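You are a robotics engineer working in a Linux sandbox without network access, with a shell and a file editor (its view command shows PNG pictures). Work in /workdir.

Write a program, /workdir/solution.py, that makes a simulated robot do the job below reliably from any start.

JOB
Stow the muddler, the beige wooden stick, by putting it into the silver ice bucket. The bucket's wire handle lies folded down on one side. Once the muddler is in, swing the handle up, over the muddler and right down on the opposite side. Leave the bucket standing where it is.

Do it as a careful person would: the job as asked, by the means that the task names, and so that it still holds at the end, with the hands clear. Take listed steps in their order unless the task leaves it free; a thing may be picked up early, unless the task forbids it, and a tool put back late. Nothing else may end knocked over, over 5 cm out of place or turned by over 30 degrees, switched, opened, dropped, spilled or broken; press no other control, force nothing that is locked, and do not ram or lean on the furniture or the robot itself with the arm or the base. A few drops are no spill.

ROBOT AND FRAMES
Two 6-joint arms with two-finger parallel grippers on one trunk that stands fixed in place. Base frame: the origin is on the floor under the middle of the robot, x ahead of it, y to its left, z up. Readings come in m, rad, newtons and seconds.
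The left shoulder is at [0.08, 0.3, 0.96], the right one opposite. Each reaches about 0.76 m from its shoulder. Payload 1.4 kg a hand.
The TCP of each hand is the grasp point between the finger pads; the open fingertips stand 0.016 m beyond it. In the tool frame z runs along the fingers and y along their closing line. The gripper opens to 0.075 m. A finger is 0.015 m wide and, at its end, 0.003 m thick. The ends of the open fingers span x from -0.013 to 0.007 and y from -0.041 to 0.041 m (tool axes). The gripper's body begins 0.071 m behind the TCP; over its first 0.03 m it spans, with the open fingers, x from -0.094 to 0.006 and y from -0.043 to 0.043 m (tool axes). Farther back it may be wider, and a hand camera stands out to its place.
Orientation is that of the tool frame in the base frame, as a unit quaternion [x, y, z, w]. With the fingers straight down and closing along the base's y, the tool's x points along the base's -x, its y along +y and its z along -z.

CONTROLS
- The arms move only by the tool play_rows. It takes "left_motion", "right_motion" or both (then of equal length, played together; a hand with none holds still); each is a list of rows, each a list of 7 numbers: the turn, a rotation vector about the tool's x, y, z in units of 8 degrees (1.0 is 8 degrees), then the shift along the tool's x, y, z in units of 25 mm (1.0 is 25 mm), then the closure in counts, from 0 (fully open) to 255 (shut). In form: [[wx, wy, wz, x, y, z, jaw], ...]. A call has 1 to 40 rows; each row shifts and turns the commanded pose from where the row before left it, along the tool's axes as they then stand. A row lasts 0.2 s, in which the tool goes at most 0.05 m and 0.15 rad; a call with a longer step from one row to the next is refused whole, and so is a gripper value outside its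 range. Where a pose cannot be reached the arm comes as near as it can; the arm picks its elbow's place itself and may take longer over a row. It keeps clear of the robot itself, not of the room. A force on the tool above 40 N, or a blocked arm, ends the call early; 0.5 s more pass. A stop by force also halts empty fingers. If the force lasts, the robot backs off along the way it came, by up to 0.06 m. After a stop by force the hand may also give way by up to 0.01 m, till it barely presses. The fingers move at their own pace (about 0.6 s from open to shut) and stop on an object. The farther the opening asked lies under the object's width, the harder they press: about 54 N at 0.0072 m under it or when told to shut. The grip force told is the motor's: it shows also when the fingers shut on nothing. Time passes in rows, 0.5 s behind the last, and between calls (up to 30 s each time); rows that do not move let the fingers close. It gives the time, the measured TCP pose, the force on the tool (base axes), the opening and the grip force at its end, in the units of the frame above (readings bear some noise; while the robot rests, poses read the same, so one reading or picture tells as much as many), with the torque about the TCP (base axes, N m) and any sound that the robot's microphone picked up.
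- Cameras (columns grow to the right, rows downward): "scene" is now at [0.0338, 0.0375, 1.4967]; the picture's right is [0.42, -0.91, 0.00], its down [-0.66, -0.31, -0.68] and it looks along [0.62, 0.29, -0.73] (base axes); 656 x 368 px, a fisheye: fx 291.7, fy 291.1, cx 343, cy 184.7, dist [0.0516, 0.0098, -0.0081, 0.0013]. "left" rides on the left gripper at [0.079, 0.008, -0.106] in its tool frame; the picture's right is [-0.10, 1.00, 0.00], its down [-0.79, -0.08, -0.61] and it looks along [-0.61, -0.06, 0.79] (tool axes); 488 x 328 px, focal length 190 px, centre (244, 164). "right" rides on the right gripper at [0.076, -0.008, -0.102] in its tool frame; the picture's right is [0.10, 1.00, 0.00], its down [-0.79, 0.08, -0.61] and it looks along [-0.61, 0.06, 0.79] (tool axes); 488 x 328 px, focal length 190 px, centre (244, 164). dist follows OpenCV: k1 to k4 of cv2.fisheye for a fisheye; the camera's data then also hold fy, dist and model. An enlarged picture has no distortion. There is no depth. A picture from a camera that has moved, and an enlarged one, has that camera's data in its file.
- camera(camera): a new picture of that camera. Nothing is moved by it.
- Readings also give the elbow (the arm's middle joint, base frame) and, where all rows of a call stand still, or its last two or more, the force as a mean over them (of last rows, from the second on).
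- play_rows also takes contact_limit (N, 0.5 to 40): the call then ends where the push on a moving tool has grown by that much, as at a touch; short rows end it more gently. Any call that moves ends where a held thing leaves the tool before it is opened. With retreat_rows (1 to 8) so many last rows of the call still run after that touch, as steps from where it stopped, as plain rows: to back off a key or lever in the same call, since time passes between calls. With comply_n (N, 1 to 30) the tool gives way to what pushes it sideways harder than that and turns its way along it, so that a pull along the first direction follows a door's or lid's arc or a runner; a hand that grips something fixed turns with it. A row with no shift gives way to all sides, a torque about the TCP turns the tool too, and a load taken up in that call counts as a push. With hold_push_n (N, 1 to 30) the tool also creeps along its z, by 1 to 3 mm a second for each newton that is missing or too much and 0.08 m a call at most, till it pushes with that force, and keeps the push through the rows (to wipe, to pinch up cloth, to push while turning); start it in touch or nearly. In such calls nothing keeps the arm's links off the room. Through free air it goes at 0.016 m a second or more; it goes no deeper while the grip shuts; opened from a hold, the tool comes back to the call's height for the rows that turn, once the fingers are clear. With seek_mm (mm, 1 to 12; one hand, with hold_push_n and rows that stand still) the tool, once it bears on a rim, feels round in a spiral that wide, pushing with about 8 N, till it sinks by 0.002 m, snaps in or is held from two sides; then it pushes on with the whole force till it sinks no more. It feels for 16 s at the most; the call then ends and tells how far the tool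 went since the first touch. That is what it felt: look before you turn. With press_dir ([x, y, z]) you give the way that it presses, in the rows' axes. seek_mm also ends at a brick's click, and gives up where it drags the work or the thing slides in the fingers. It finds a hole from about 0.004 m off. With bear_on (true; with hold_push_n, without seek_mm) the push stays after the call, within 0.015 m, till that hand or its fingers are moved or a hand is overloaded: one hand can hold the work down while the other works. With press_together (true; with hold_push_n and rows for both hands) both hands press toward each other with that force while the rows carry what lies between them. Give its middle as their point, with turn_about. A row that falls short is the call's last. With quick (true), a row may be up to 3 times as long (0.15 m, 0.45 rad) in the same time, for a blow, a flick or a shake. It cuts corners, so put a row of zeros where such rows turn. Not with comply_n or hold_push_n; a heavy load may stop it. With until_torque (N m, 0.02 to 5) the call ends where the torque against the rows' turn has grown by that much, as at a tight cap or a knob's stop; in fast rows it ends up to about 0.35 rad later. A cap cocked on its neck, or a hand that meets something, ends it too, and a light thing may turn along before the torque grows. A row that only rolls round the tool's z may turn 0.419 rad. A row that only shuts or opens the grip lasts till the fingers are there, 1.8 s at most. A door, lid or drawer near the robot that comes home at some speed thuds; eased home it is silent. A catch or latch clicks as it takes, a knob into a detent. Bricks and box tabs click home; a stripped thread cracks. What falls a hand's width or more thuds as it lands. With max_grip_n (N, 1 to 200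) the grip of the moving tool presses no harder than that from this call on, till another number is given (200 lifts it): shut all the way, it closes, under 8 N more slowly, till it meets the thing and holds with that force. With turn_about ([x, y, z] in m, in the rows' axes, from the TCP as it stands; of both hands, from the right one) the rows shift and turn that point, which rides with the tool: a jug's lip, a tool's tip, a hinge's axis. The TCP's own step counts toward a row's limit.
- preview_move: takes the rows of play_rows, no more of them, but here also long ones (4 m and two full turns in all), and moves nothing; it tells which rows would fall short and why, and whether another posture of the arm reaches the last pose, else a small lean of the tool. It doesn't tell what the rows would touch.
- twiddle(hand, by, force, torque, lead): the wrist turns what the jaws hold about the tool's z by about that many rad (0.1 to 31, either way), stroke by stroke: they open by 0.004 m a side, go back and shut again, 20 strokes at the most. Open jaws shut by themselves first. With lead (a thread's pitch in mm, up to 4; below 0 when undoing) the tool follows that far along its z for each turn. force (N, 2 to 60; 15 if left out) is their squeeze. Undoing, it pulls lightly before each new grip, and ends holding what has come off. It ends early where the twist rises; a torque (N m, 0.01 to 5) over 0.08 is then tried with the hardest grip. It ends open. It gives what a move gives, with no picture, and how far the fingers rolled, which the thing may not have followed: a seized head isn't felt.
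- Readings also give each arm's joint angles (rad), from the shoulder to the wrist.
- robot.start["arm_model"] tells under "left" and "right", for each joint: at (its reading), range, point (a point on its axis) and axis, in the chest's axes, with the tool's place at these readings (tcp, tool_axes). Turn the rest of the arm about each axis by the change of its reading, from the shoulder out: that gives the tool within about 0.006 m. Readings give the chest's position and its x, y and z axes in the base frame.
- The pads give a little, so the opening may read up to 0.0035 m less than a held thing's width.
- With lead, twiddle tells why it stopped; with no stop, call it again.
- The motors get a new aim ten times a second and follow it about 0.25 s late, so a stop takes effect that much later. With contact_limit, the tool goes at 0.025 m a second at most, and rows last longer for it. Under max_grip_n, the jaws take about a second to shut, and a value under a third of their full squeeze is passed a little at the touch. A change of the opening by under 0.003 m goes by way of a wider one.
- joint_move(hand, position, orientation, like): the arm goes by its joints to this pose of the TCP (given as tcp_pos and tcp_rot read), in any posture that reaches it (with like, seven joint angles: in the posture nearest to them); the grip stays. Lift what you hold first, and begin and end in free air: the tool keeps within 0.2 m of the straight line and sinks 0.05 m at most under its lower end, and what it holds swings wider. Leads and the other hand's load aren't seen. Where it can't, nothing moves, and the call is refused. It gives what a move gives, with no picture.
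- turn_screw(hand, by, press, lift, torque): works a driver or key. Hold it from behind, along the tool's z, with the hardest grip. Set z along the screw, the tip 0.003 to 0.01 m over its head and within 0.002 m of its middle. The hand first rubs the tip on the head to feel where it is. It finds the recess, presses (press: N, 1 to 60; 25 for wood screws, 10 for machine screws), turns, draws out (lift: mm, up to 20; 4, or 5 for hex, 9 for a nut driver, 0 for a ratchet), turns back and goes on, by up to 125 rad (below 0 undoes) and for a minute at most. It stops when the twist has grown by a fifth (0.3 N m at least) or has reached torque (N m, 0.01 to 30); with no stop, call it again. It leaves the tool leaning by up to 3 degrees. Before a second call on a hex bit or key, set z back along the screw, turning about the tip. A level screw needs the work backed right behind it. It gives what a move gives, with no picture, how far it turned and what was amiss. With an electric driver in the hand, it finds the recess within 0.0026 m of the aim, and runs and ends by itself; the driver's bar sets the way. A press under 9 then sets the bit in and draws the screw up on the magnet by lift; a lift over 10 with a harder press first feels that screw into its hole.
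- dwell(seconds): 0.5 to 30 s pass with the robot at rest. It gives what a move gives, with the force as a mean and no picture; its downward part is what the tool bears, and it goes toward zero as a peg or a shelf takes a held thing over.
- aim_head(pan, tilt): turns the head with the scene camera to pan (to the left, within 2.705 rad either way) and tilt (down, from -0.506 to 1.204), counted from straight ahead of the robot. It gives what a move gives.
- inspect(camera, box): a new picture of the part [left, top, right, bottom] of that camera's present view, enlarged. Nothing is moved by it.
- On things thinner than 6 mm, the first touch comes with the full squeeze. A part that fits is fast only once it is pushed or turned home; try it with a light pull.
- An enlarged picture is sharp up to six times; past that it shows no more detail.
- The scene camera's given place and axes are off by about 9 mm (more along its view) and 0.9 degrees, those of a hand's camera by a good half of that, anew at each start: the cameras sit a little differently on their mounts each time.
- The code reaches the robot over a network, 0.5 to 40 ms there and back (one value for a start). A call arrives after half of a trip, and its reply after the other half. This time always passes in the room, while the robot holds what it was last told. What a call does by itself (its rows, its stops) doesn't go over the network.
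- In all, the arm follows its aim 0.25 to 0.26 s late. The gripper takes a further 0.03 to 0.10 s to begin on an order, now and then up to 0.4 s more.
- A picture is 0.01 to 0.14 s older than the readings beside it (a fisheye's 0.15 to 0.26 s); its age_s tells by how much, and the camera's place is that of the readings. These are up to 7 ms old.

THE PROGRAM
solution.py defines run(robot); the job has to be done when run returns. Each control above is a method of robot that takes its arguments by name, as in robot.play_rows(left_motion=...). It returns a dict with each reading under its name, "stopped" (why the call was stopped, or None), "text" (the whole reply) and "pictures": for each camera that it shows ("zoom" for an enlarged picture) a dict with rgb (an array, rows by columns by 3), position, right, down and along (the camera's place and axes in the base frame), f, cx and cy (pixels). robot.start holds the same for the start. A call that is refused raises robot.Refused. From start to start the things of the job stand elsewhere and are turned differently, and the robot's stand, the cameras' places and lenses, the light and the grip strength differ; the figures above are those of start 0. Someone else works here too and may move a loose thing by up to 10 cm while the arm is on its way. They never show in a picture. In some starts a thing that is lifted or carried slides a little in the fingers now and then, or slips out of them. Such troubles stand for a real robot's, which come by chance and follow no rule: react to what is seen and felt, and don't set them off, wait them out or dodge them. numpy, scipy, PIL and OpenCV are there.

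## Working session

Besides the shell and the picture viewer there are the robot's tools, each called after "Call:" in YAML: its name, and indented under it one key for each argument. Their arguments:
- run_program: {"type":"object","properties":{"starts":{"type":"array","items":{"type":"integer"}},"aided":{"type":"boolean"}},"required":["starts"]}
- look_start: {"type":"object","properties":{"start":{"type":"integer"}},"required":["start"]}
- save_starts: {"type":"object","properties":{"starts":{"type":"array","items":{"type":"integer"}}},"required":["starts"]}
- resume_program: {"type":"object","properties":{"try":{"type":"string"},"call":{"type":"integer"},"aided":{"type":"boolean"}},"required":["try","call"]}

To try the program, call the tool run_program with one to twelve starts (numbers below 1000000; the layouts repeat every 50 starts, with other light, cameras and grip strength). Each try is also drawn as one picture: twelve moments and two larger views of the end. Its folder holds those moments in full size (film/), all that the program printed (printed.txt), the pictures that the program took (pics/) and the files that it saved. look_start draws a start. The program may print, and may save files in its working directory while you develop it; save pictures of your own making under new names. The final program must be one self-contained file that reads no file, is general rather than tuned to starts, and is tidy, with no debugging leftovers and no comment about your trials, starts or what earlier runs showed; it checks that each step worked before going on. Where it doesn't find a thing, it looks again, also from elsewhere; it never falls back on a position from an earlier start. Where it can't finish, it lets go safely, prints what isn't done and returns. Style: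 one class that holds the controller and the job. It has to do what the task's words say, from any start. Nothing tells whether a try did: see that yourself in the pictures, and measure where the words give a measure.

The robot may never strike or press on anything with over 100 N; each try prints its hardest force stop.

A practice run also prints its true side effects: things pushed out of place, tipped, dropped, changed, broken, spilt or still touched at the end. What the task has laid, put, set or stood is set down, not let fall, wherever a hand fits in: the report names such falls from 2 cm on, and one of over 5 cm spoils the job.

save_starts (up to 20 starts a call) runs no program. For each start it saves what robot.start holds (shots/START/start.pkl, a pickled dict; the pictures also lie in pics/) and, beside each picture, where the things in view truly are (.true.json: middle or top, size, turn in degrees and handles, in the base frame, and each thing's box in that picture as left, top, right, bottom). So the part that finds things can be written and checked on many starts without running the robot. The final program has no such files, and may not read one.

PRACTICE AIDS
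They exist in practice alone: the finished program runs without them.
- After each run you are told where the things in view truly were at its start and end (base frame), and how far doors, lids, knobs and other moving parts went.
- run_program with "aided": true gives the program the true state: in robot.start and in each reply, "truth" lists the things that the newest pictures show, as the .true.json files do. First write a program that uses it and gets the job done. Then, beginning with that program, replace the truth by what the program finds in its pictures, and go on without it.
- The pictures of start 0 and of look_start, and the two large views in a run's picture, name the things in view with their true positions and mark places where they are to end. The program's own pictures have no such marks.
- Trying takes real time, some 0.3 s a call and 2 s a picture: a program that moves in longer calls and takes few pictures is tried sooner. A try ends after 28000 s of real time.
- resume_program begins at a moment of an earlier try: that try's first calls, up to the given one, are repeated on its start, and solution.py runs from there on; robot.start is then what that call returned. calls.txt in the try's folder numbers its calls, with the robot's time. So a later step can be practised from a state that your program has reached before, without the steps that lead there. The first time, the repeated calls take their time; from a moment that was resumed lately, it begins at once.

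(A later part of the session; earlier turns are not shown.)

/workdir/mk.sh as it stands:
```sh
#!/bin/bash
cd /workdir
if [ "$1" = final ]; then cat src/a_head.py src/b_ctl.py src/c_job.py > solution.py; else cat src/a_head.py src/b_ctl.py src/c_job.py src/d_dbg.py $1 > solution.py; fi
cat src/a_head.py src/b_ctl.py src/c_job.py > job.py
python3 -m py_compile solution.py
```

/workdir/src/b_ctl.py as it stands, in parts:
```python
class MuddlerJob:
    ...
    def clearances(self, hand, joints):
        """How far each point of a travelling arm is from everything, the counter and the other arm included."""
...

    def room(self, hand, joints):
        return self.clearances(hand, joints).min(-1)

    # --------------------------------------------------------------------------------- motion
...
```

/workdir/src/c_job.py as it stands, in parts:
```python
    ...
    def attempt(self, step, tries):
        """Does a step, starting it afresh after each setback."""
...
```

```bash
cd /workdir; cat src/c_job.py
```

```text
    # ------------------------------------------------------------------------ taking the muddler

    def plan_pick(self, hand, stick):
        """The most upright grasp of the lying muddler that leaves one end free for the other hand."""
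        slants = np.r_[degrees(35, 105, 5), degrees(-105, -35, 5)]
        choices = combinations([1, -1], np.arange(-0.08, 0.001, 0.02), slants, degrees(-50, 50, 5))
        _, station, slant, tilt = choices
        position, axes, rising = pick_pose(stick, *choices)
        joints = np.stack([inverse(hand, position + rising * height, axes) for height in (0, 0.05)], 1)
        margin = self.margin(hand, joints).min(1)
        able = np.flatnonzero(margin > 0.06)
        points, thickness = self.body(hand, joints[able], PICK_GAP)
        room = (self.off_things(points) - thickness).min((1, 2))
        height = (points[:, 0, thickness > 0.006, 2] - thickness[thickness > 0.006]).min(1) - COUNTER
        cost = (tilt / 0.35)**2 + ((station + 0.02) / 0.05)**2 + (np.abs(slant) - 1.3)**2
        cost = cost[able] + 0.1 / margin[able] + np.exp((0.015 - room) / 0.006) + np.exp((0.012 - height) / 0.005)
        cost += self.random.uniform(0, 2 * self.setbacks, len(cost))
        cost[(room < 0.005) | (height < 0.006)] = np.inf
        if not np.isfinite(cost).any():
            return np.inf, None
        return cost.min(), [choice[able[cost.argmin()]] for choice in choices]

    def sight_lying(self, hand, stick):
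        """The lying muddler as a hand camera sees it, if it is near the guess; else None."""
        picture, guess = self.look(hand), np.r_[stick[0][:2], COUNTER + 0.012]
        fits = [fit_stick(picture, (guess, way * stick[1]), (0.025, 0.004, 0.1, 0.015), 0.04) for way in (1, -1)]
        (middle, axis), share = max(fits, key=lambda fit: fit[1])
        return (middle, unit(axis * [1, 1, 0])) if share > 0.7 and abs(middle[2] - COUNTER - 0.013) < 0.02 else None

    def come_astride(self, hand, stick, plan):
        """Lowers the open hand over the muddler, looking at it on the way in case it is moved.

        Gives the muddler as last seen, and whether the hand got down around it.
        """
        self.grip(hand, PICK_GAP)
        for height in (0.05, 0.028, 0.0):
            position, axes, rising = pick_pose(stick, *plan)
            if self.margin(hand, inverse(hand, position, axes)) < -0.05:
                return stick, False
            if height == 0.05:
                self.travel(hand, inverse(hand, position + rising * height, axes))
            elif height:
                self.slide(hand, position + rising * height, axes, 0.3)
            else:
                self.slide(hand, position - UP * (0.006 + 0.016 * abs(axes[2, 1])), axes, 0.2)
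            expected, stick = stick, self.sight_lying(hand, stick)
            if stick is None:
                return None, False
            moved = stick_points(stick) - stick_points(expected)
            if np.hypot(norm(np.cross(moved, stick[1])), 0.35 * moved @ stick[1]).max() > 0.008 + 0.3 * height:
                return stick, False
        return stick, True

    def close_on(self, hand, stick):
        """Shuts slowly and in one go, as the muddler rolls; a tilted hand sinks with its lower fingertip."""
        position, axes = self.pose(hand)
        closing = axes[:, 1]
        sinking = UP * abs(closing[2]) * (PICK_GAP / 2 - PROFILE[:, 1].min())
        amiss = (stick[0] - position + sinking) @ closing
        centring = closing * [1, 1, 0] * amiss / (1 - closing[2]**2)
        self.slide(hand, self.aimed(hand)[0] + centring - 0.4 * sinking, speed=0.1)
        self.grip(hand, 0, 5)
        self.grip(hand, 0)

    def pick(self, hand, stick):
        """Lifts the muddler from the counter."""
        for _ in range(3):
            plan = self.plan_pick(hand, stick)[1]
            if plan is None:
                raise RuntimeError("the muddler lies out of reach")
            stick, astride = self.come_astride(hand, stick, plan)
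            if astride:
                self.close_on(hand, stick)
                if self.holding(hand):
                    self.note_hold(hand, stick)
                    self.back_off(hand, 0.05, 0.3, pick_pose(stick, *plan)[2])
                    self.check_hold(hand)
                    return
                self.grip(hand, PICK_GAP)
            if self.pose(hand)[0][2] < COUNTER + 0.045:
                self.back_off(hand, 0.05)
            if stick is None:
                break
        raise RuntimeError("the muddler could not be picked up")

    def plan_handover(self, giver, slant):
        """Joints for the giver, and the end and spin at which the other hand takes the muddler."""
        taker, (middle, axis) = OTHER[giver], self.held[giver]
        joints = self.random.uniform([-1, -0.6, 0.6, -1.35, -1.35, -1.9], [1, 1.4, 2.6, 1.35, 1.35, 1.9], (400000, 6))
        position, axes, _ = forward(giver, joints)
        centres = position + axes @ middle
        near = np.all((centres > [self.edge + 0.01, -0.3, 0.9]) & (centres < [self.edge + 0.22, 0.3, 1.16]), 1)
        joints, position, axes, centres = (np.repeat(part[near], 6, 0) for part in (joints, position, axes, centres))
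        end, spin = self.random.choice([1, -1], len(joints)), self.random.uniform(-np.pi, np.pi, len(joints))
        taking, taking_axes = end_pose((centres, axes @ axis), end, slant, spin)
        giving = np.stack([joints, inverse(giver, position - 0.045 * axes[..., 2], axes)], 1)
        taking = np.stack([inverse(taker, taking - back * taking_axes[..., 2], taking_axes) for back in (0, 0.05)], 1)
        margin = np.minimum(self.margin(giver, giving).min(1), self.margin(taker, taking).min(1))
        able = np.flatnonzero(margin > 0.12)[:3000]
        first, thickness = self.body(giver, giving[able, 0], PICK_GAP)
        second = self.body(taker, taking[able, 0], PICK_GAP)[0]
        apart = (nearest(first, second) - thickness).min(1) - 0.008
        room = np.inf
        for hand, poses, hold in ((giver, giving, self.held[giver]), (taker, taking, None)):
            points, thickness = self.body(hand, poses[able], PICK_GAP, hold)
            distance = np.minimum(self.off_things(points), points[..., 2] - COUNTER) - thickness
            room = np.minimum(room, distance.min((1, 2)))
        cost = 0.3 / margin[able] + np.exp((0.025 - apart) / 0.008) + np.exp((0.025 - room) / 0.008)
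        cost += (centres[able, 2] - COUNTER) / 0.1 + np.maximum(self.edge + 0.09 - centres[able, 0], 0) / 0.04
        if len(able) == 0 or cost.min() > 20:
            raise RuntimeError("no way to pass the muddler from hand to hand")
        best = able[cost.argmin()]
        return joints[best], end[best], spin[best]

    def hand_over(self, giver, slant):
        """Passes the muddler to the other hand, which takes it by one end."""
        taker = OTHER[giver]
        goal, end, spin = self.plan_handover(giver, slant)
        self.travel(giver, goal, 0.7)
        self.check_hold(giver)
        stick = self.held_stick(giver)
        self.grip(taker, PICK_GAP)
        for back in (0.05, 0.02, 0.0):
            position, axes = end_pose(stick, end, slant, spin)
            if back == 0.05:
                self.travel(taker, inverse(taker, position - back * axes[:, 2], axes))
            else:
                self.slide(taker, position - back * axes[:, 2], axes, 0.3)
            stick = self.sight_stick(taker, stick, (0.005, 0.005, 0.04, 0.04), 0.03) or stick
        self.grip(taker, 0)
        if not self.holding(taker):
            raise RuntimeError(f"the {taker} hand missed the muddler")
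        self.note_hold(taker, stick)
        del self.held[giver]
        self.grip(giver, PICK_GAP)
        self.back_off(giver, 0.045)
        self.park(giver)
        self.check_hold(taker)

    # ----------------------------------------------------------------------------- putting it in

    def let_go(self, hand):
        """Opens the fingers a little at first, so that the muddler settles between them."""
        del self.held[hand]
        self.grip(hand, self.reading[hand + "_finger_gap"] + 0.006)
        self.grip(hand, PICK_GAP)

    def plan_entry(self, hand, hold):
        """The cost of the best way to lean the muddler in, with its azimuth, spin, first and last lean.

        The foot aims between two of the six cubes of ice around the floor, and shuns places where it met ice.
        """
        azimuths = self.side + degrees(0, 359, 15 if self.icy else 60)
        choices = [choice[:, None] for choice in combinations(azimuths, degrees(0, 355, 5),
                                                              degrees(35, 55, 10), degrees(22, 36, 2))]
        position, axes = entry_pose(hold, np.linspace(0, 1, 9), *choices)
        joints = inverse(hand, self.bucket + position, axes)
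        leaving = inverse(hand, self.bucket + position[:, -1] - 0.04 * axes[:, -1, :, 2], axes[:, -1])
        joints = np.concatenate([joints, leaving[:, None]], 1)
        margin = self.margin(hand, joints).min(1)
        able = np.flatnonzero(margin > 0.04)
        if len(able) == 0:
            return np.inf, None
        points, thickness = self.body(hand, joints[able, -4:], PICK_GAP)
        room = (self.off_things(points) - thickness).min((1, 2))
        azimuth, _, first_lean, last_lean = (choice[able, 0] for choice in choices)
        cost = 0.15 / margin[able] + np.exp((0.015 - room) / 0.006) + first_lean - 10 * (last_lean - 0.25)
        cost += 1 - np.cos(6 * (azimuth - self.side))
        cost += sum(4 * np.exp(50 * (np.cos(azimuth - icy) - 1)) for icy in self.icy)
        return cost.min(), [choice[able[cost.argmin()], 0] for choice in choices]

    def best_slant(self, hand):
        """How the muddler should point from the fingers, so that it can be put in."""
        def cost(slant):
            axis = np.array([np.sin(slant), 0, np.cos(slant)])
            return self.plan_entry(hand, (axis * (LENGTH / 2 - END_HOLD), axis))[0]
        slants = degrees(10, 40, 5)
        costs = np.array([cost(slant) for slant in slants])
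        return slants[1 + np.argmin(costs[:-2] + costs[1:-1] + costs[2:])]

    def put_in(self, hand):
        """Leans the held muddler into the bucket, sets its foot down on the floor and lets go."""
        def path(*shares):
            position, axes = entry_pose(self.held[hand], np.linspace(*shares, 8), *plan)
            return inverse(hand, self.bucket + position, axes)

        surveyed = False
        for _ in range(4):
            cost, plan = self.plan_entry(hand, self.held[hand])
            if cost > 20:
                raise RuntimeError("no way to lean the muddler into the bucket")
            self.travel(hand, path(0, 0)[0], 0.7)
            bucket, axis = self.bucket, self.held[hand][1]
            self.check_hold(hand)
            if self.sight_bucket(hand) is None and not surveyed:
                self.survey(hand, 1)
                surveyed = True
            elif norm(self.bucket - bucket) < 0.015 and norm(self.held[hand][1] - axis) < 0.1:
                break
        else:
            raise RuntimeError("the bucket or the muddler will not keep its place")
        self.follow(hand, path(0, 0.35), 0.4)
        self.check_hold(hand)
        self.sight_bucket(hand)
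        self.follow(hand, path(0.35, 0.75), 0.3)
        self.sight_bucket(hand)
        self.follow(hand, path(0.75, 1), 0.15)
        if self.pose(hand)[0][2] > self.aimed(hand)[0][2] + 0.012 and len(self.icy) < 4:
            self.icy.append(plan[0])
            self.follow(hand, path(1, 0), 0.3)
            raise RuntimeError("ice holds the muddler's foot up")
        self.let_go(hand)
        self.back_off(hand, 0.04)

    def lay_down(self, hand):
        """Lays the held muddler on the counter, as flat as the hand allows."""
        middle, axis = self.held[hand]
        azimuth, spin, slope, x, y = combinations(degrees(0, 345, 15), degrees(0, 345, 15), degrees(-30, 30, 5),
                                                  [0.11, 0.15], SIDE[hand] * np.array([0.1, 0.2, 0.3, 0.4]))
        axes = around(turned(level(azimuth), UP, slope), spin) @ around(axis, np.array(0.0)).T
        height = COUNTER + 0.013 + np.abs(np.sin(slope)) * LENGTH / 2
        position = np.stack([self.edge + x, y, height], 1) - axes @ middle
        joints = np.stack([inverse(hand, position + height * UP, axes) for height in (0, 0.05)], 1)
        able = np.flatnonzero(self.margin(hand, joints).min(1) > 0.06)
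        points, thickness = self.body(hand, joints[able, 0], PICK_GAP)
        able = able[((points[..., 2] - thickness).min(1) > COUNTER) & (self.room(hand, joints[able, 1]) > 0.015)]
        if len(able) == 0:
            raise RuntimeError("no place to lay the muddler down")
        best = able[np.argmin(np.abs(slope[able]) + 0.02 * norm(joints[able, 1] - self.joints(hand)))]
        self.travel(hand, joints[best, 1], 0.7)
        self.slide(hand, position[best] - 0.012 * UP, speed=0.2)
        self.let_go(hand)
        self.back_off(hand, 0.04)

    def look_inside(self, hand):
        """Looks down into the bucket, from up to three places, and tells whether the muddler is there."""
        self.grip(hand, OPEN)
        joints = self.viewpoints(hand)
        position, axes, _ = forward(hand, joints)
        steepness = unit(position + axes @ LENS - self.bucket)[:, 2]
        cost = norm(joints - self.joints(hand)) - 20 * np.minimum(steepness, 0.96)
        for _ in range(3):
            goal = joints[cost.argmin()]
            cost += 3 * (norm(joints - goal) < 0.8)
            self.travel(hand, goal)
            self.sight_bucket(hand)
            picture = self.look(hand)
            opening = np.zeros(picture["gripper"].shape, np.uint8)
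            rim = project(picture, self.bucket + RIM_TOP * UP + 0.082 * level(degrees(0, 350, 10)))
            cv2.fillConvexPoly(opening, cv2.convexHull(np.round(rim).astype(np.int32)), 1)
            if np.sum((wood_patches(picture)[0] > 0) & (opening > 0) & ~picture["gripper"]) > 150:
                return True
        return False

    # -------------------------------------------------------------------------------- the handle

    def swing_course(self, hand, along, flip):
        """The cheapest run of rolls and skews through the swing, for one hand and hold; None if there is none."""
        roll, skew = combinations(degrees(-140, 60, 10), degrees(-60, 60, 12))
        near = (np.abs(roll[:, None] - roll) < 0.36) & (np.abs(skew[:, None] - skew) < 0.22)
        costs, courses, before, best = None, None, None, (np.inf, None)
        for tilt in SWING:
            position, axes = handle_pose(self.side, along, flip, tilt, roll, skew)
            joints = inverse(hand, self.bucket + position, axes)
            margin = self.margin(hand, joints)
            if tilt in SWING[[0, -1]]:
                backed_off = inverse(hand, self.bucket + position - 0.03 * axes[..., 2], axes)
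                margin = np.minimum(margin, self.margin(hand, backed_off))
            able = margin > 0.08
            if tilt > 0.7:
                able &= (roll > -0.2) & (roll < 0.9) & (np.abs(skew) < 0.85)
            if costs is not None:
                able &= near[:, before[0]].any(1)
            able = np.flatnonzero(able)
            points, thickness = self.body(hand, joints[able], max(handle_gap(tilt), 0.012))
            room = self.off_things(points, folded=False) - thickness
            wire = self.bucket + wire_points(self.side, min(tilt, FOLDED), degrees(-90, 90, 6))[0]
            room = np.minimum(room, np.where(thickness > 0.004, nearest(points, wire) - thickness - 0.004, 1)).min(1)
            cost = np.where(room > 0, 0.03 / margin[able] + 0.3 * np.exp(-np.maximum(room, 0) / 0.004), np.inf)
            too_steep = roll[able] - np.interp(tilt, [0.85, 1.6], [0, 0.7])
            if tilt > 0.7:
                cost += (np.maximum(too_steep, 0) / 0.25)**2
            if tilt > 1.2:
                cost += 2 * skew[able]**2 + 3 * too_steep**2
            course = able[:, None]
            if costs is not None and len(able):
                steps = nearest(joints[able][:, None], before[1][:, None, None]).T[0]**2
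                totals = np.where(near[np.ix_(able, before[0])] & (steps < 0.35), costs + 2 * steps, np.inf)
                cost, course = cost + totals.min(1), np.hstack([courses[totals.argmin(1)], course])
            viable = np.isfinite(cost)
            if not viable.any():
                break
            costs, courses, before = cost[viable], course[viable], (able[viable], joints[able[viable]])
            if tilt < -0.7:
                total = costs.min() + 14 * (tilt - SWING[-1]) + 6 * (1 / np.cos(along) - 1)
                course = courses[costs.argmin()]
                best = min(best, (total, (hand, along, flip, SWING[:len(course)], roll[course], skew[course])),
                           key=lambda entry: entry[0])
        return best

    def swing(self):
        """Raises the handle on a fingertip, then carries it over and down in a light pinch."""
        plans = [self.swing_course(hand, along, flip)
                 for hand in SIDE for along in degrees(-60, 60, 15) for flip in (1, -1)]
        plan = min(plans, key=lambda entry: entry[0])[1]
        if plan is None:
            raise RuntimeError("the handle is out of reach")
        hand, along, flip, tilts, rolls, skews = plan
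        overlap, folded = OVERLAP + 0.0022 * (self.misses % 4), not self.lifted

        def poses(first, last):
            tilt = np.linspace(first, last, 30)
            roll, skew = (np.interp(-tilt, -tilts, ndimage.gaussian_filter1d(turns, 0.6)) for turns in (rolls, skews))
            position, axes = handle_pose(self.side, along, flip, tilt, roll, skew, overlap)
            return self.bucket + position, axes

        def start():
            return [part[0] for part in poses(tilts[0], tilts[0])]

        def check_pinch():
            """If the handle was left standing up, empty fingers go on and push it down."""
            if folded and self.reading[hand + "_finger_gap"] < 0.0015:
                self.misses += 1
                raise RuntimeError("the handle is not between the fingers")

        self.park(OTHER[hand])
        self.grip(hand, float(handle_gap(tilts[0])))
        rise = np.clip(0.033 - self.lens_over_rim(hand, *start()), 0, 0.05)
        for back, up in ((0.04, 0.05), (0.028, rise), (0.014, 0.0)):
            position, axes = start()
            position = position - back * unit(axes[:, 2] * [1, 1, 0]) + up * UP
            if back == 0.04:
                self.travel(hand, inverse(hand, position, axes))
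            else:
                self.slide(hand, position, axes, 0.3)
            self.check_bucket(hand)
        self.slide(hand, *start(), 0.2)
        self.lifted = True
        self.spread[-2:, -2:] += 0.006**2 * np.eye(2)
        self.follow(hand, inverse(hand, *poses(tilts[0], PINCH_AT + 0.01)), 0.2,
                    handle_gap(np.linspace(tilts[0], PINCH_AT + 0.01, 30)))
        self.grip(hand, 0, 2)
        check_pinch()
        self.follow(hand, inverse(hand, *poses(PINCH_AT, tilts[-1])), 0.4)
        check_pinch()
        self.grip(hand, 0.012)
        self.back_off(hand, 0.03, 0.2)

    # ----------------------------------------------------------------------------------- the job

    def draw_back(self):
        """Opens the hands that hold nothing, backs them off whatever is near, and parks them."""
        for hand in SIDE:
            if hand not in self.held:
                if self.gap[hand] == 0:
                    self.grip(hand, self.reading[hand + "_finger_gap"] + 0.012)
                if self.room(hand, self.joints(hand)) < 0.005:
                    self.back_off(hand, 0.04)
                self.park(hand)

    def get_bearings(self):
        """Finds the bucket and the side on which its handle lies, with all cameras; the head's counts most."""
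        evidence = 4 * self.find_bucket()
        self.side = handle_side(evidence)[0]
        for hand in SIDE:
            evidence += self.survey(hand, 3)
            self.park(hand)
        self.side = handle_side(evidence)[0]

    def prepare(self):
        """Calibrates cameras and arms on the fingertips and the bucket."""
        for hand in SIDE:
            self.calibrate_lens(hand)
        self.get_bearings()

    def stow(self):
        """Takes the muddler, from wherever it now is, and puts it in the bucket."""
        if not self.held:
            stick = self.find_muddler()
            if stick is None:
                if self.look_inside("left"):
                    return
                raise RuntimeError("the muddler is not to be seen")
            self.pick(min(SIDE, key=lambda hand: self.plan_pick(hand, stick)[0] + 6 * (hand == "left")), stick)
        for _ in range(3):
            (hand,) = self.held
            if self.plan_entry(hand, self.held[hand])[0] < 8:
                break
            self.hand_over(hand, self.best_slant(OTHER[hand]))
        (hand,) = self.held
        self.put_in(hand)
        if not self.look_inside(hand):
            raise RuntimeError("the muddler is not seen in the bucket")

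    def handle_at(self, side, tolerance):
        """Whether the head camera shows the handle folded down on that side."""
        self.draw_back()
        seen, agreement = handle_side(self.find_bucket())
        return agreement > 0.6 and np.cos(seen - side) > np.cos(tolerance)

    def fold_over(self):
        """Swings the handle over, after a new survey if the bucket may have been turned or moved."""
        self.lifted = self.lifted and not self.handle_at(self.side, 0.5)
        if not self.lifted and (self.setbacks or not self.handle_at(self.side, 0.2)):
            self.get_bearings()
        self.swing()
        if not self.handle_at(self.side + np.pi, 0.5):
            raise RuntimeError("the handle does not lie on the other side")

    def attempt(self, step, tries):
        """Does a step, starting it afresh after each setback."""
        self.setbacks = 0
        while True:
            try:
                if self.setbacks:
                    self.draw_back()
                return step()
            except self.troubles:
                self.setbacks += 1
                if self.setbacks == tries:
                    raise

    def run(self):
        """Does the whole job, or lets go safely and says what is left."""
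        undone = ["the muddler is not in the bucket", "the handle is not swung over"]
        try:
            self.attempt(self.prepare, 3)
            self.attempt(self.stow, 10)
            del undone[0]
            self.attempt(self.fold_over, 7)
            print("Done: the muddler is in the bucket and the handle lies on the other side.")
        except self.troubles as trouble:
            print(f"Not done: {'; '.join(undone)} ({trouble}).")
            for hand in list(self.held):
                with suppress(*self.troubles):
                    self.lay_down(hand)
            with suppress(*self.troubles):
                self.draw_back()


def run(robot):
    MuddlerJob(robot).run()
```

```bash
cd /workdir; python3 - <<'E'
p='src/b_ctl.py'; s=open(p).read()
s=s.replace('''    def room(self, hand, joints):
        return''','''    def room(self, hand, joints):
        """The least of those clearances."""
        return''')
open(p,'w').write(s)
p='src/c_job.py'; s=open(p).read()
s=s.replace("self.attempt(self.stow, 10)","self.attempt(self.stow, 14)")
open(p,'w').write(s)
E
cat src/x_ice.py; ./mk.sh src/x_ice.py; echo ok
```

```text
_pe = MuddlerJob.plan_entry
def pe(s, hand, hold):
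    if not PUT or s.icy: return _pe(s, hand, hold)
    side = s.side; s.side = side + np.radians(TURN)
    try: return _pe(s, hand, hold)
    finally: s.side = side
MuddlerJob.plan_entry = pe
PUT = []
_pi = MuddlerJob.put_in
def pi(s, hand):
    global TURN
    TURN = [13, -13, 20, -20, 30][int(round(s.robot.truth["ice bucket"]["centre"][0] * 1000)) % 5]; L("TURN", TURN)
    PUT.append(1)
    try: return _pi(s, hand)
    finally: PUT.clear()
MuddlerJob.put_in = pi
ok
```

Call:
run_program:
  starts: [55,47,74,22]
  aided: true

```text
start 55: the program ran to its end; ended at 328 s after 139 calls; force stops 0; side effects: none; picture: runs/049_start55/film.png
truly, at the start (base frame, m): muddler middle [0.569, -0.284, 0.834], turned -140.0 degrees; ice bucket middle [0.572, 0.001, 0.915], turned -87.0 degrees; ice bucket handle middle [0.508, -0.001, 0.987], turned to 93.0 degrees (shut 93.0, open -93.0); garnish dish middle [0.795, 0.23, 0.835], turned -88.0 degrees; shot glass middle [0.785, 0.43, 0.85], turned -90.0 degrees; shot glass middle [0.785, 0.51, 0.85], turned -90.0 degrees
truly, at the end (base frame, m): muddler middle [0.573, 0.003, 0.905], turned -3.0 degrees; ice bucket middle [0.577, 0.0, 0.915], turned -89.0 degrees; ice bucket handle middle [0.641, 0.002, 0.987], turned to -93.0 degrees (shut 93.0, open -93.0); shot glass middle [0.785, 0.43, 0.85], turned -90.0 degrees; shot glass middle [0.785, 0.51, 0.85], turned -90.0 degrees; tumbler middle [0.795, -0.45, 0.866], turned -90.0 degrees; jigger middle [0.78, -0.335, 0.864], turned -90.0 degrees; tumbler middle [0.807, -0.57, 0.866], turned -90.0 degrees; garnish dish middle [0.795, 0.23, 0.835], turned -88.0 degrees; cocktail cherry middle [0.779, 0.198, 0.833], turned 60.0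 degrees; cocktail cherry middle [0.811, 0.232, 0.833], turned 10.0 degrees; ice cube middle [0.609, 0.03, 0.836], turned 31.0 degrees
truly, parts that move: ice bucket handle turns from 93 (shut) to -93 (open) degrees: 93 at the start, -93 to 93 on the way, -93 at the end; top tool unit drawer slides from 0 (shut) to 475 (open) mm: 0 at the start, 0 to 0 on the way, 0 at the end; second tool unit drawer slides from 0 (shut) to 475 (open) mm: 0 at the start, 0 to 0 on the way, 0 at the end; third tool unit drawer slides from 0 (shut) to 475 (open) mm: 0 at the start, 0 to 0 on the way, 0 at the end
Done: the muddler is in the bucket and the handle lies on the other side.

start 47: the program ran to its end; ended at 422 s after 161 calls; force stops 0; side effects: none; picture: runs/049_start47/film.png
truly, at the start (base frame, m): muddler middle [0.63, -0.181, 0.834], turned 127.0 degrees; ice bucket middle [0.606, 0.148, 0.915], turned -98.0 degrees; ice bucket handle middle [0.543, 0.158, 0.987], turned to 93.0 degrees (shut 93.0, open -93.0); jigger middle [0.78, -0.285, 0.864], turned -90.0 degrees; garnish dish middle [0.795, 0.28, 0.835], turned -88.0 degrees; top tool unit drawer middle [0.73, -0.172, 0.692], slid to 0.0 (shut 0.0, open 0.475); tumbler middle [0.795, -0.4, 0.866], turned -90.0 degrees; shot glass middle [0.785, 0.48, 0.85], turned -90.0 degrees
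truly, at the end (base frame, m): muddler middle [0.609, 0.147, 0.904], turned -3.0 degrees; ice bucket middle [0.614, 0.146, 0.915], turned -98.0 degrees; ice bucket handle middle [0.677, 0.139, 0.987], turned to -93.0 degrees (shut 93.0, open -93.0); ice cube middle [0.65, 0.175, 0.836], turned 23.0 degrees; ice cube middle [0.614, 0.147, 0.836], turned -91.0 degrees; shot glass middle [0.785, 0.48, 0.85], turned -90.0 degrees; tumbler middle [0.795, -0.4, 0.866], turned -90.0 degrees; cocktail cherry middle [0.779, 0.316, 0.833], turned -40.0 degrees; jigger middle [0.78, -0.285, 0.864], turned -90.0 degrees; ice cube middle [0.608, 0.104, 0.836], turned -91.0 degrees; shot glass middle [0.785, 0.56, 0.85], turned -90.0 degrees; tumbler middle [0.807, -0.52, 0.866], turned -90.0 degrees; ice cube middle [0.653, 0.114, 0.836], turned -28.0 degrees; cocktail cherry middle [0.811, 0.35, 0.833], turned -90.0 degrees; garnish dish middle [0.795, 0.28, 0.835], turned -88.0 degrees; cocktail cherry middle [0.811, 0.282, 0.833], turned 10.0 degrees
truly, parts that move: ice bucket handle turns from 93 (shut) to -93 (open) degrees: 93 at the start, -93 to 93 on the way, -93 at the end; top tool unit drawer slides from 0 (shut) to 475 (open) mm: 0 at the start, 0 to 0 on the way, 0 at the end; second tool unit drawer slides from 0 (shut) to 475 (open) mm: 0 at the start, 0 to 0 on the way, 0 at the end; third tool unit drawer slides from 0 (shut) to 475 (open) mm: 0 at the start, 0 to 0 on the way, 0 at the end
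Done: the muddler is in the bucket and the handle lies on the other side.

start 74: the program ran to its end; ended at 290 s after 120 calls; force stops 0; side effects: none; picture: runs/049_start74/film.png
truly, at the start (base frame, m): muddler middle [0.622, -0.088, 0.834], turned -113.0 degrees; ice bucket middle [0.568, 0.146, 0.915], turned -167.0 degrees; ice bucket handle middle [0.555, 0.208, 0.987], turned to 93.0 degrees (shut 93.0, open -93.0); jigger middle [0.78, -0.285, 0.864], turned -90.0 degrees; garnish dish middle [0.795, 0.28, 0.835], turned -88.0 degrees; top tool unit drawer middle [0.73, -0.172, 0.692], slid to 0.0 (shut 0.0, open 0.475); tumbler middle [0.795, -0.4, 0.866], turned -90.0 degrees; cocktail cherry middle [0.811, 0.282, 0.833], turned 10.0 degrees; shot glass middle [0.785, 0.48, 0.85], turned -90.0 degrees
truly, at the end (base frame, m): muddler middle [0.563, 0.146, 0.904], turned -20.0 degrees; ice bucket middle [0.568, 0.144, 0.915], turned -169.0 degrees; ice bucket handle middle [0.581, 0.081, 0.987], turned to -93.0 degrees (shut 93.0, open -93.0); tumbler middle [0.795, -0.4, 0.866], turned -90.0 degrees; shot glass middle [0.785, 0.48, 0.85], turned -90.0 degrees; jigger middle [0.78, -0.285, 0.864], turned -90.0 degrees; cocktail cherry middle [0.779, 0.316, 0.833], turned -40.0 degrees; ice cube middle [0.597, 0.106, 0.836], turned -41.0 degrees; tumbler middle [0.807, -0.52, 0.866], turned -90.0 degrees; shot glass middle [0.785, 0.56, 0.85], turned -90.0 degrees; cocktail cherry middle [0.811, 0.35, 0.833], turned -90.0 degrees; garnish dish middle [0.795, 0.28, 0.835], turned -88.0 degrees; cocktail cherry middle [0.811, 0.282, 0.833], turned 10.0 degrees; tumbler middle [0.795, -0.64, 0.866], turned -90.0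 degrees
truly, parts that move: ice bucket handle turns from 93 (shut) to -93 (open) degrees: 93 at the start, -93 to 93 on the way, -93 at the end; top tool unit drawer slides from 0 (shut) to 475 (open) mm: 0 at the start, 0 to 0 on the way, 0 at the end; second tool unit drawer slides from 0 (shut) to 475 (open) mm: 0 at the start, 0 to 0 on the way, 0 at the end; third tool unit drawer slides from 0 (shut) to 475 (open) mm: 0 at the start, 0 to 0 on the way, 0 at the end
Done: the muddler is in the bucket and the handle lies on the other side.

start 22: the program ran to its end; ended at 494 s after 188 calls; force stops 0; side effects: none; picture: runs/049_start22/film.png
truly, at the start (base frame, m): muddler middle [0.609, -0.303, 0.834], turned -150.0 degrees; ice bucket middle [0.606, -0.015, 0.915], turned -86.0 degrees; ice bucket handle middle [0.542, -0.019, 0.987], turned to 93.0 degrees (shut 93.0, open -93.0); jigger middle [0.78, -0.285, 0.864], turned -90.0 degrees; garnish dish middle [0.795, 0.28, 0.835], turned -88.0 degrees; top tool unit drawer middle [0.73, -0.172, 0.692], slid to 0.0 (shut 0.0, open 0.475); bar spoon middle [0.755, -0.093, 0.824], turned -88.0 degrees; tumbler middle [0.795, -0.4, 0.866], turned -90.0 degrees
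truly, at the end (base frame, m): muddler middle [0.605, -0.014, 0.903], turned -123.0 degrees; ice bucket middle [0.609, -0.015, 0.915], turned -86.0 degrees; ice bucket handle middle [0.673, -0.009, 0.987], turned to -93.0 degrees (shut 93.0, open -93.0); shot glass middle [0.785, 0.48, 0.85], turned -90.0 degrees; tumbler middle [0.795, -0.4, 0.866], turned -90.0 degrees; jigger middle [0.78, -0.285, 0.864], turned -90.0 degrees; shot glass middle [0.785, 0.56, 0.85], turned -90.0 degrees; tumbler middle [0.807, -0.52, 0.866], turned -90.0 degrees; cocktail cherry middle [0.811, 0.35, 0.833], turned -90.0 degrees; garnish dish middle [0.795, 0.28, 0.835], turned -88.0 degrees; tumbler middle [0.795, -0.64, 0.866], turned -90.0 degrees
truly, parts that move: ice bucket handle turns from 93 (shut) to -93 (open) degrees: 93 at the start, -93 to 93 on the way, -93 at the end; top tool unit drawer slides from 0 (shut) to 475 (open) mm: 0 at the start, 0 to 0 on the way, 0 at the end; second tool unit drawer slides from 0 (shut) to 475 (open) mm: 0 at the start, 0 to 0 on the way, 0 at the end
Done: the muddler is in the bucket and the handle lies on the other side.
```

```bash
cd /workdir; ./mk.sh final; awk 'length>120{print FILENAME": "FNR}' solution.py; python3 -m pyflakes solution.py 2>&1 | head; python3 - <<'E'
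import ast,re
s=open('/workdir/solution.py').read(); t=ast.parse(s)
names=[n.name for n in ast.walk(t) if isinstance(n,(ast.FunctionDef,ast.ClassDef))]
for n in t.body:
    if isinstance(n,ast.Assign):
        for x in ast.walk(n.targets[0]):
            if isinstance(x,ast.Name): names.append(x.id)
for n in names:
    if len(re.findall(r'\b'+n+r'\b',s))<2: print('unused',n)
for a in set(re.findall(r'self\.(\w+)',s)):
    if len(re.findall(r'\b'+a+r'\b',s))<2: print('attr once',a)
print(len(s.splitlines()))
E
grep -n "print\|open(\|truth\|import" solution.py; ls runs | sed 's/.*start//' | sort -n | uniq | tr '\n' ' '
```

```text
python3.13: No module named pyflakes
unused __init__
1343
6:from contextlib import suppress
8:import cv2
9:import numpy as np
10:from scipy import ndimage
11:from scipy.spatial.transform import Rotation
1332:            print("Done: the muddler is in the bucket and the handle lies on the other side.")
1334:            print(f"Not done: {'; '.join(undone)} ({trouble}).")
0 1 2 3 4 5 6 7 8 9 10 11 12 13 14 15 16 17 18 19 20 21 22 23 24 25 26 27 28 29 30 31 32 33 34 35 36 37 38 39 40 41 42 43 44 45 46 47 48 49 50 51 52 53 54 55 56 57 58 59 60 61 62 64 71 72 74 75 78 81 105 118 
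```

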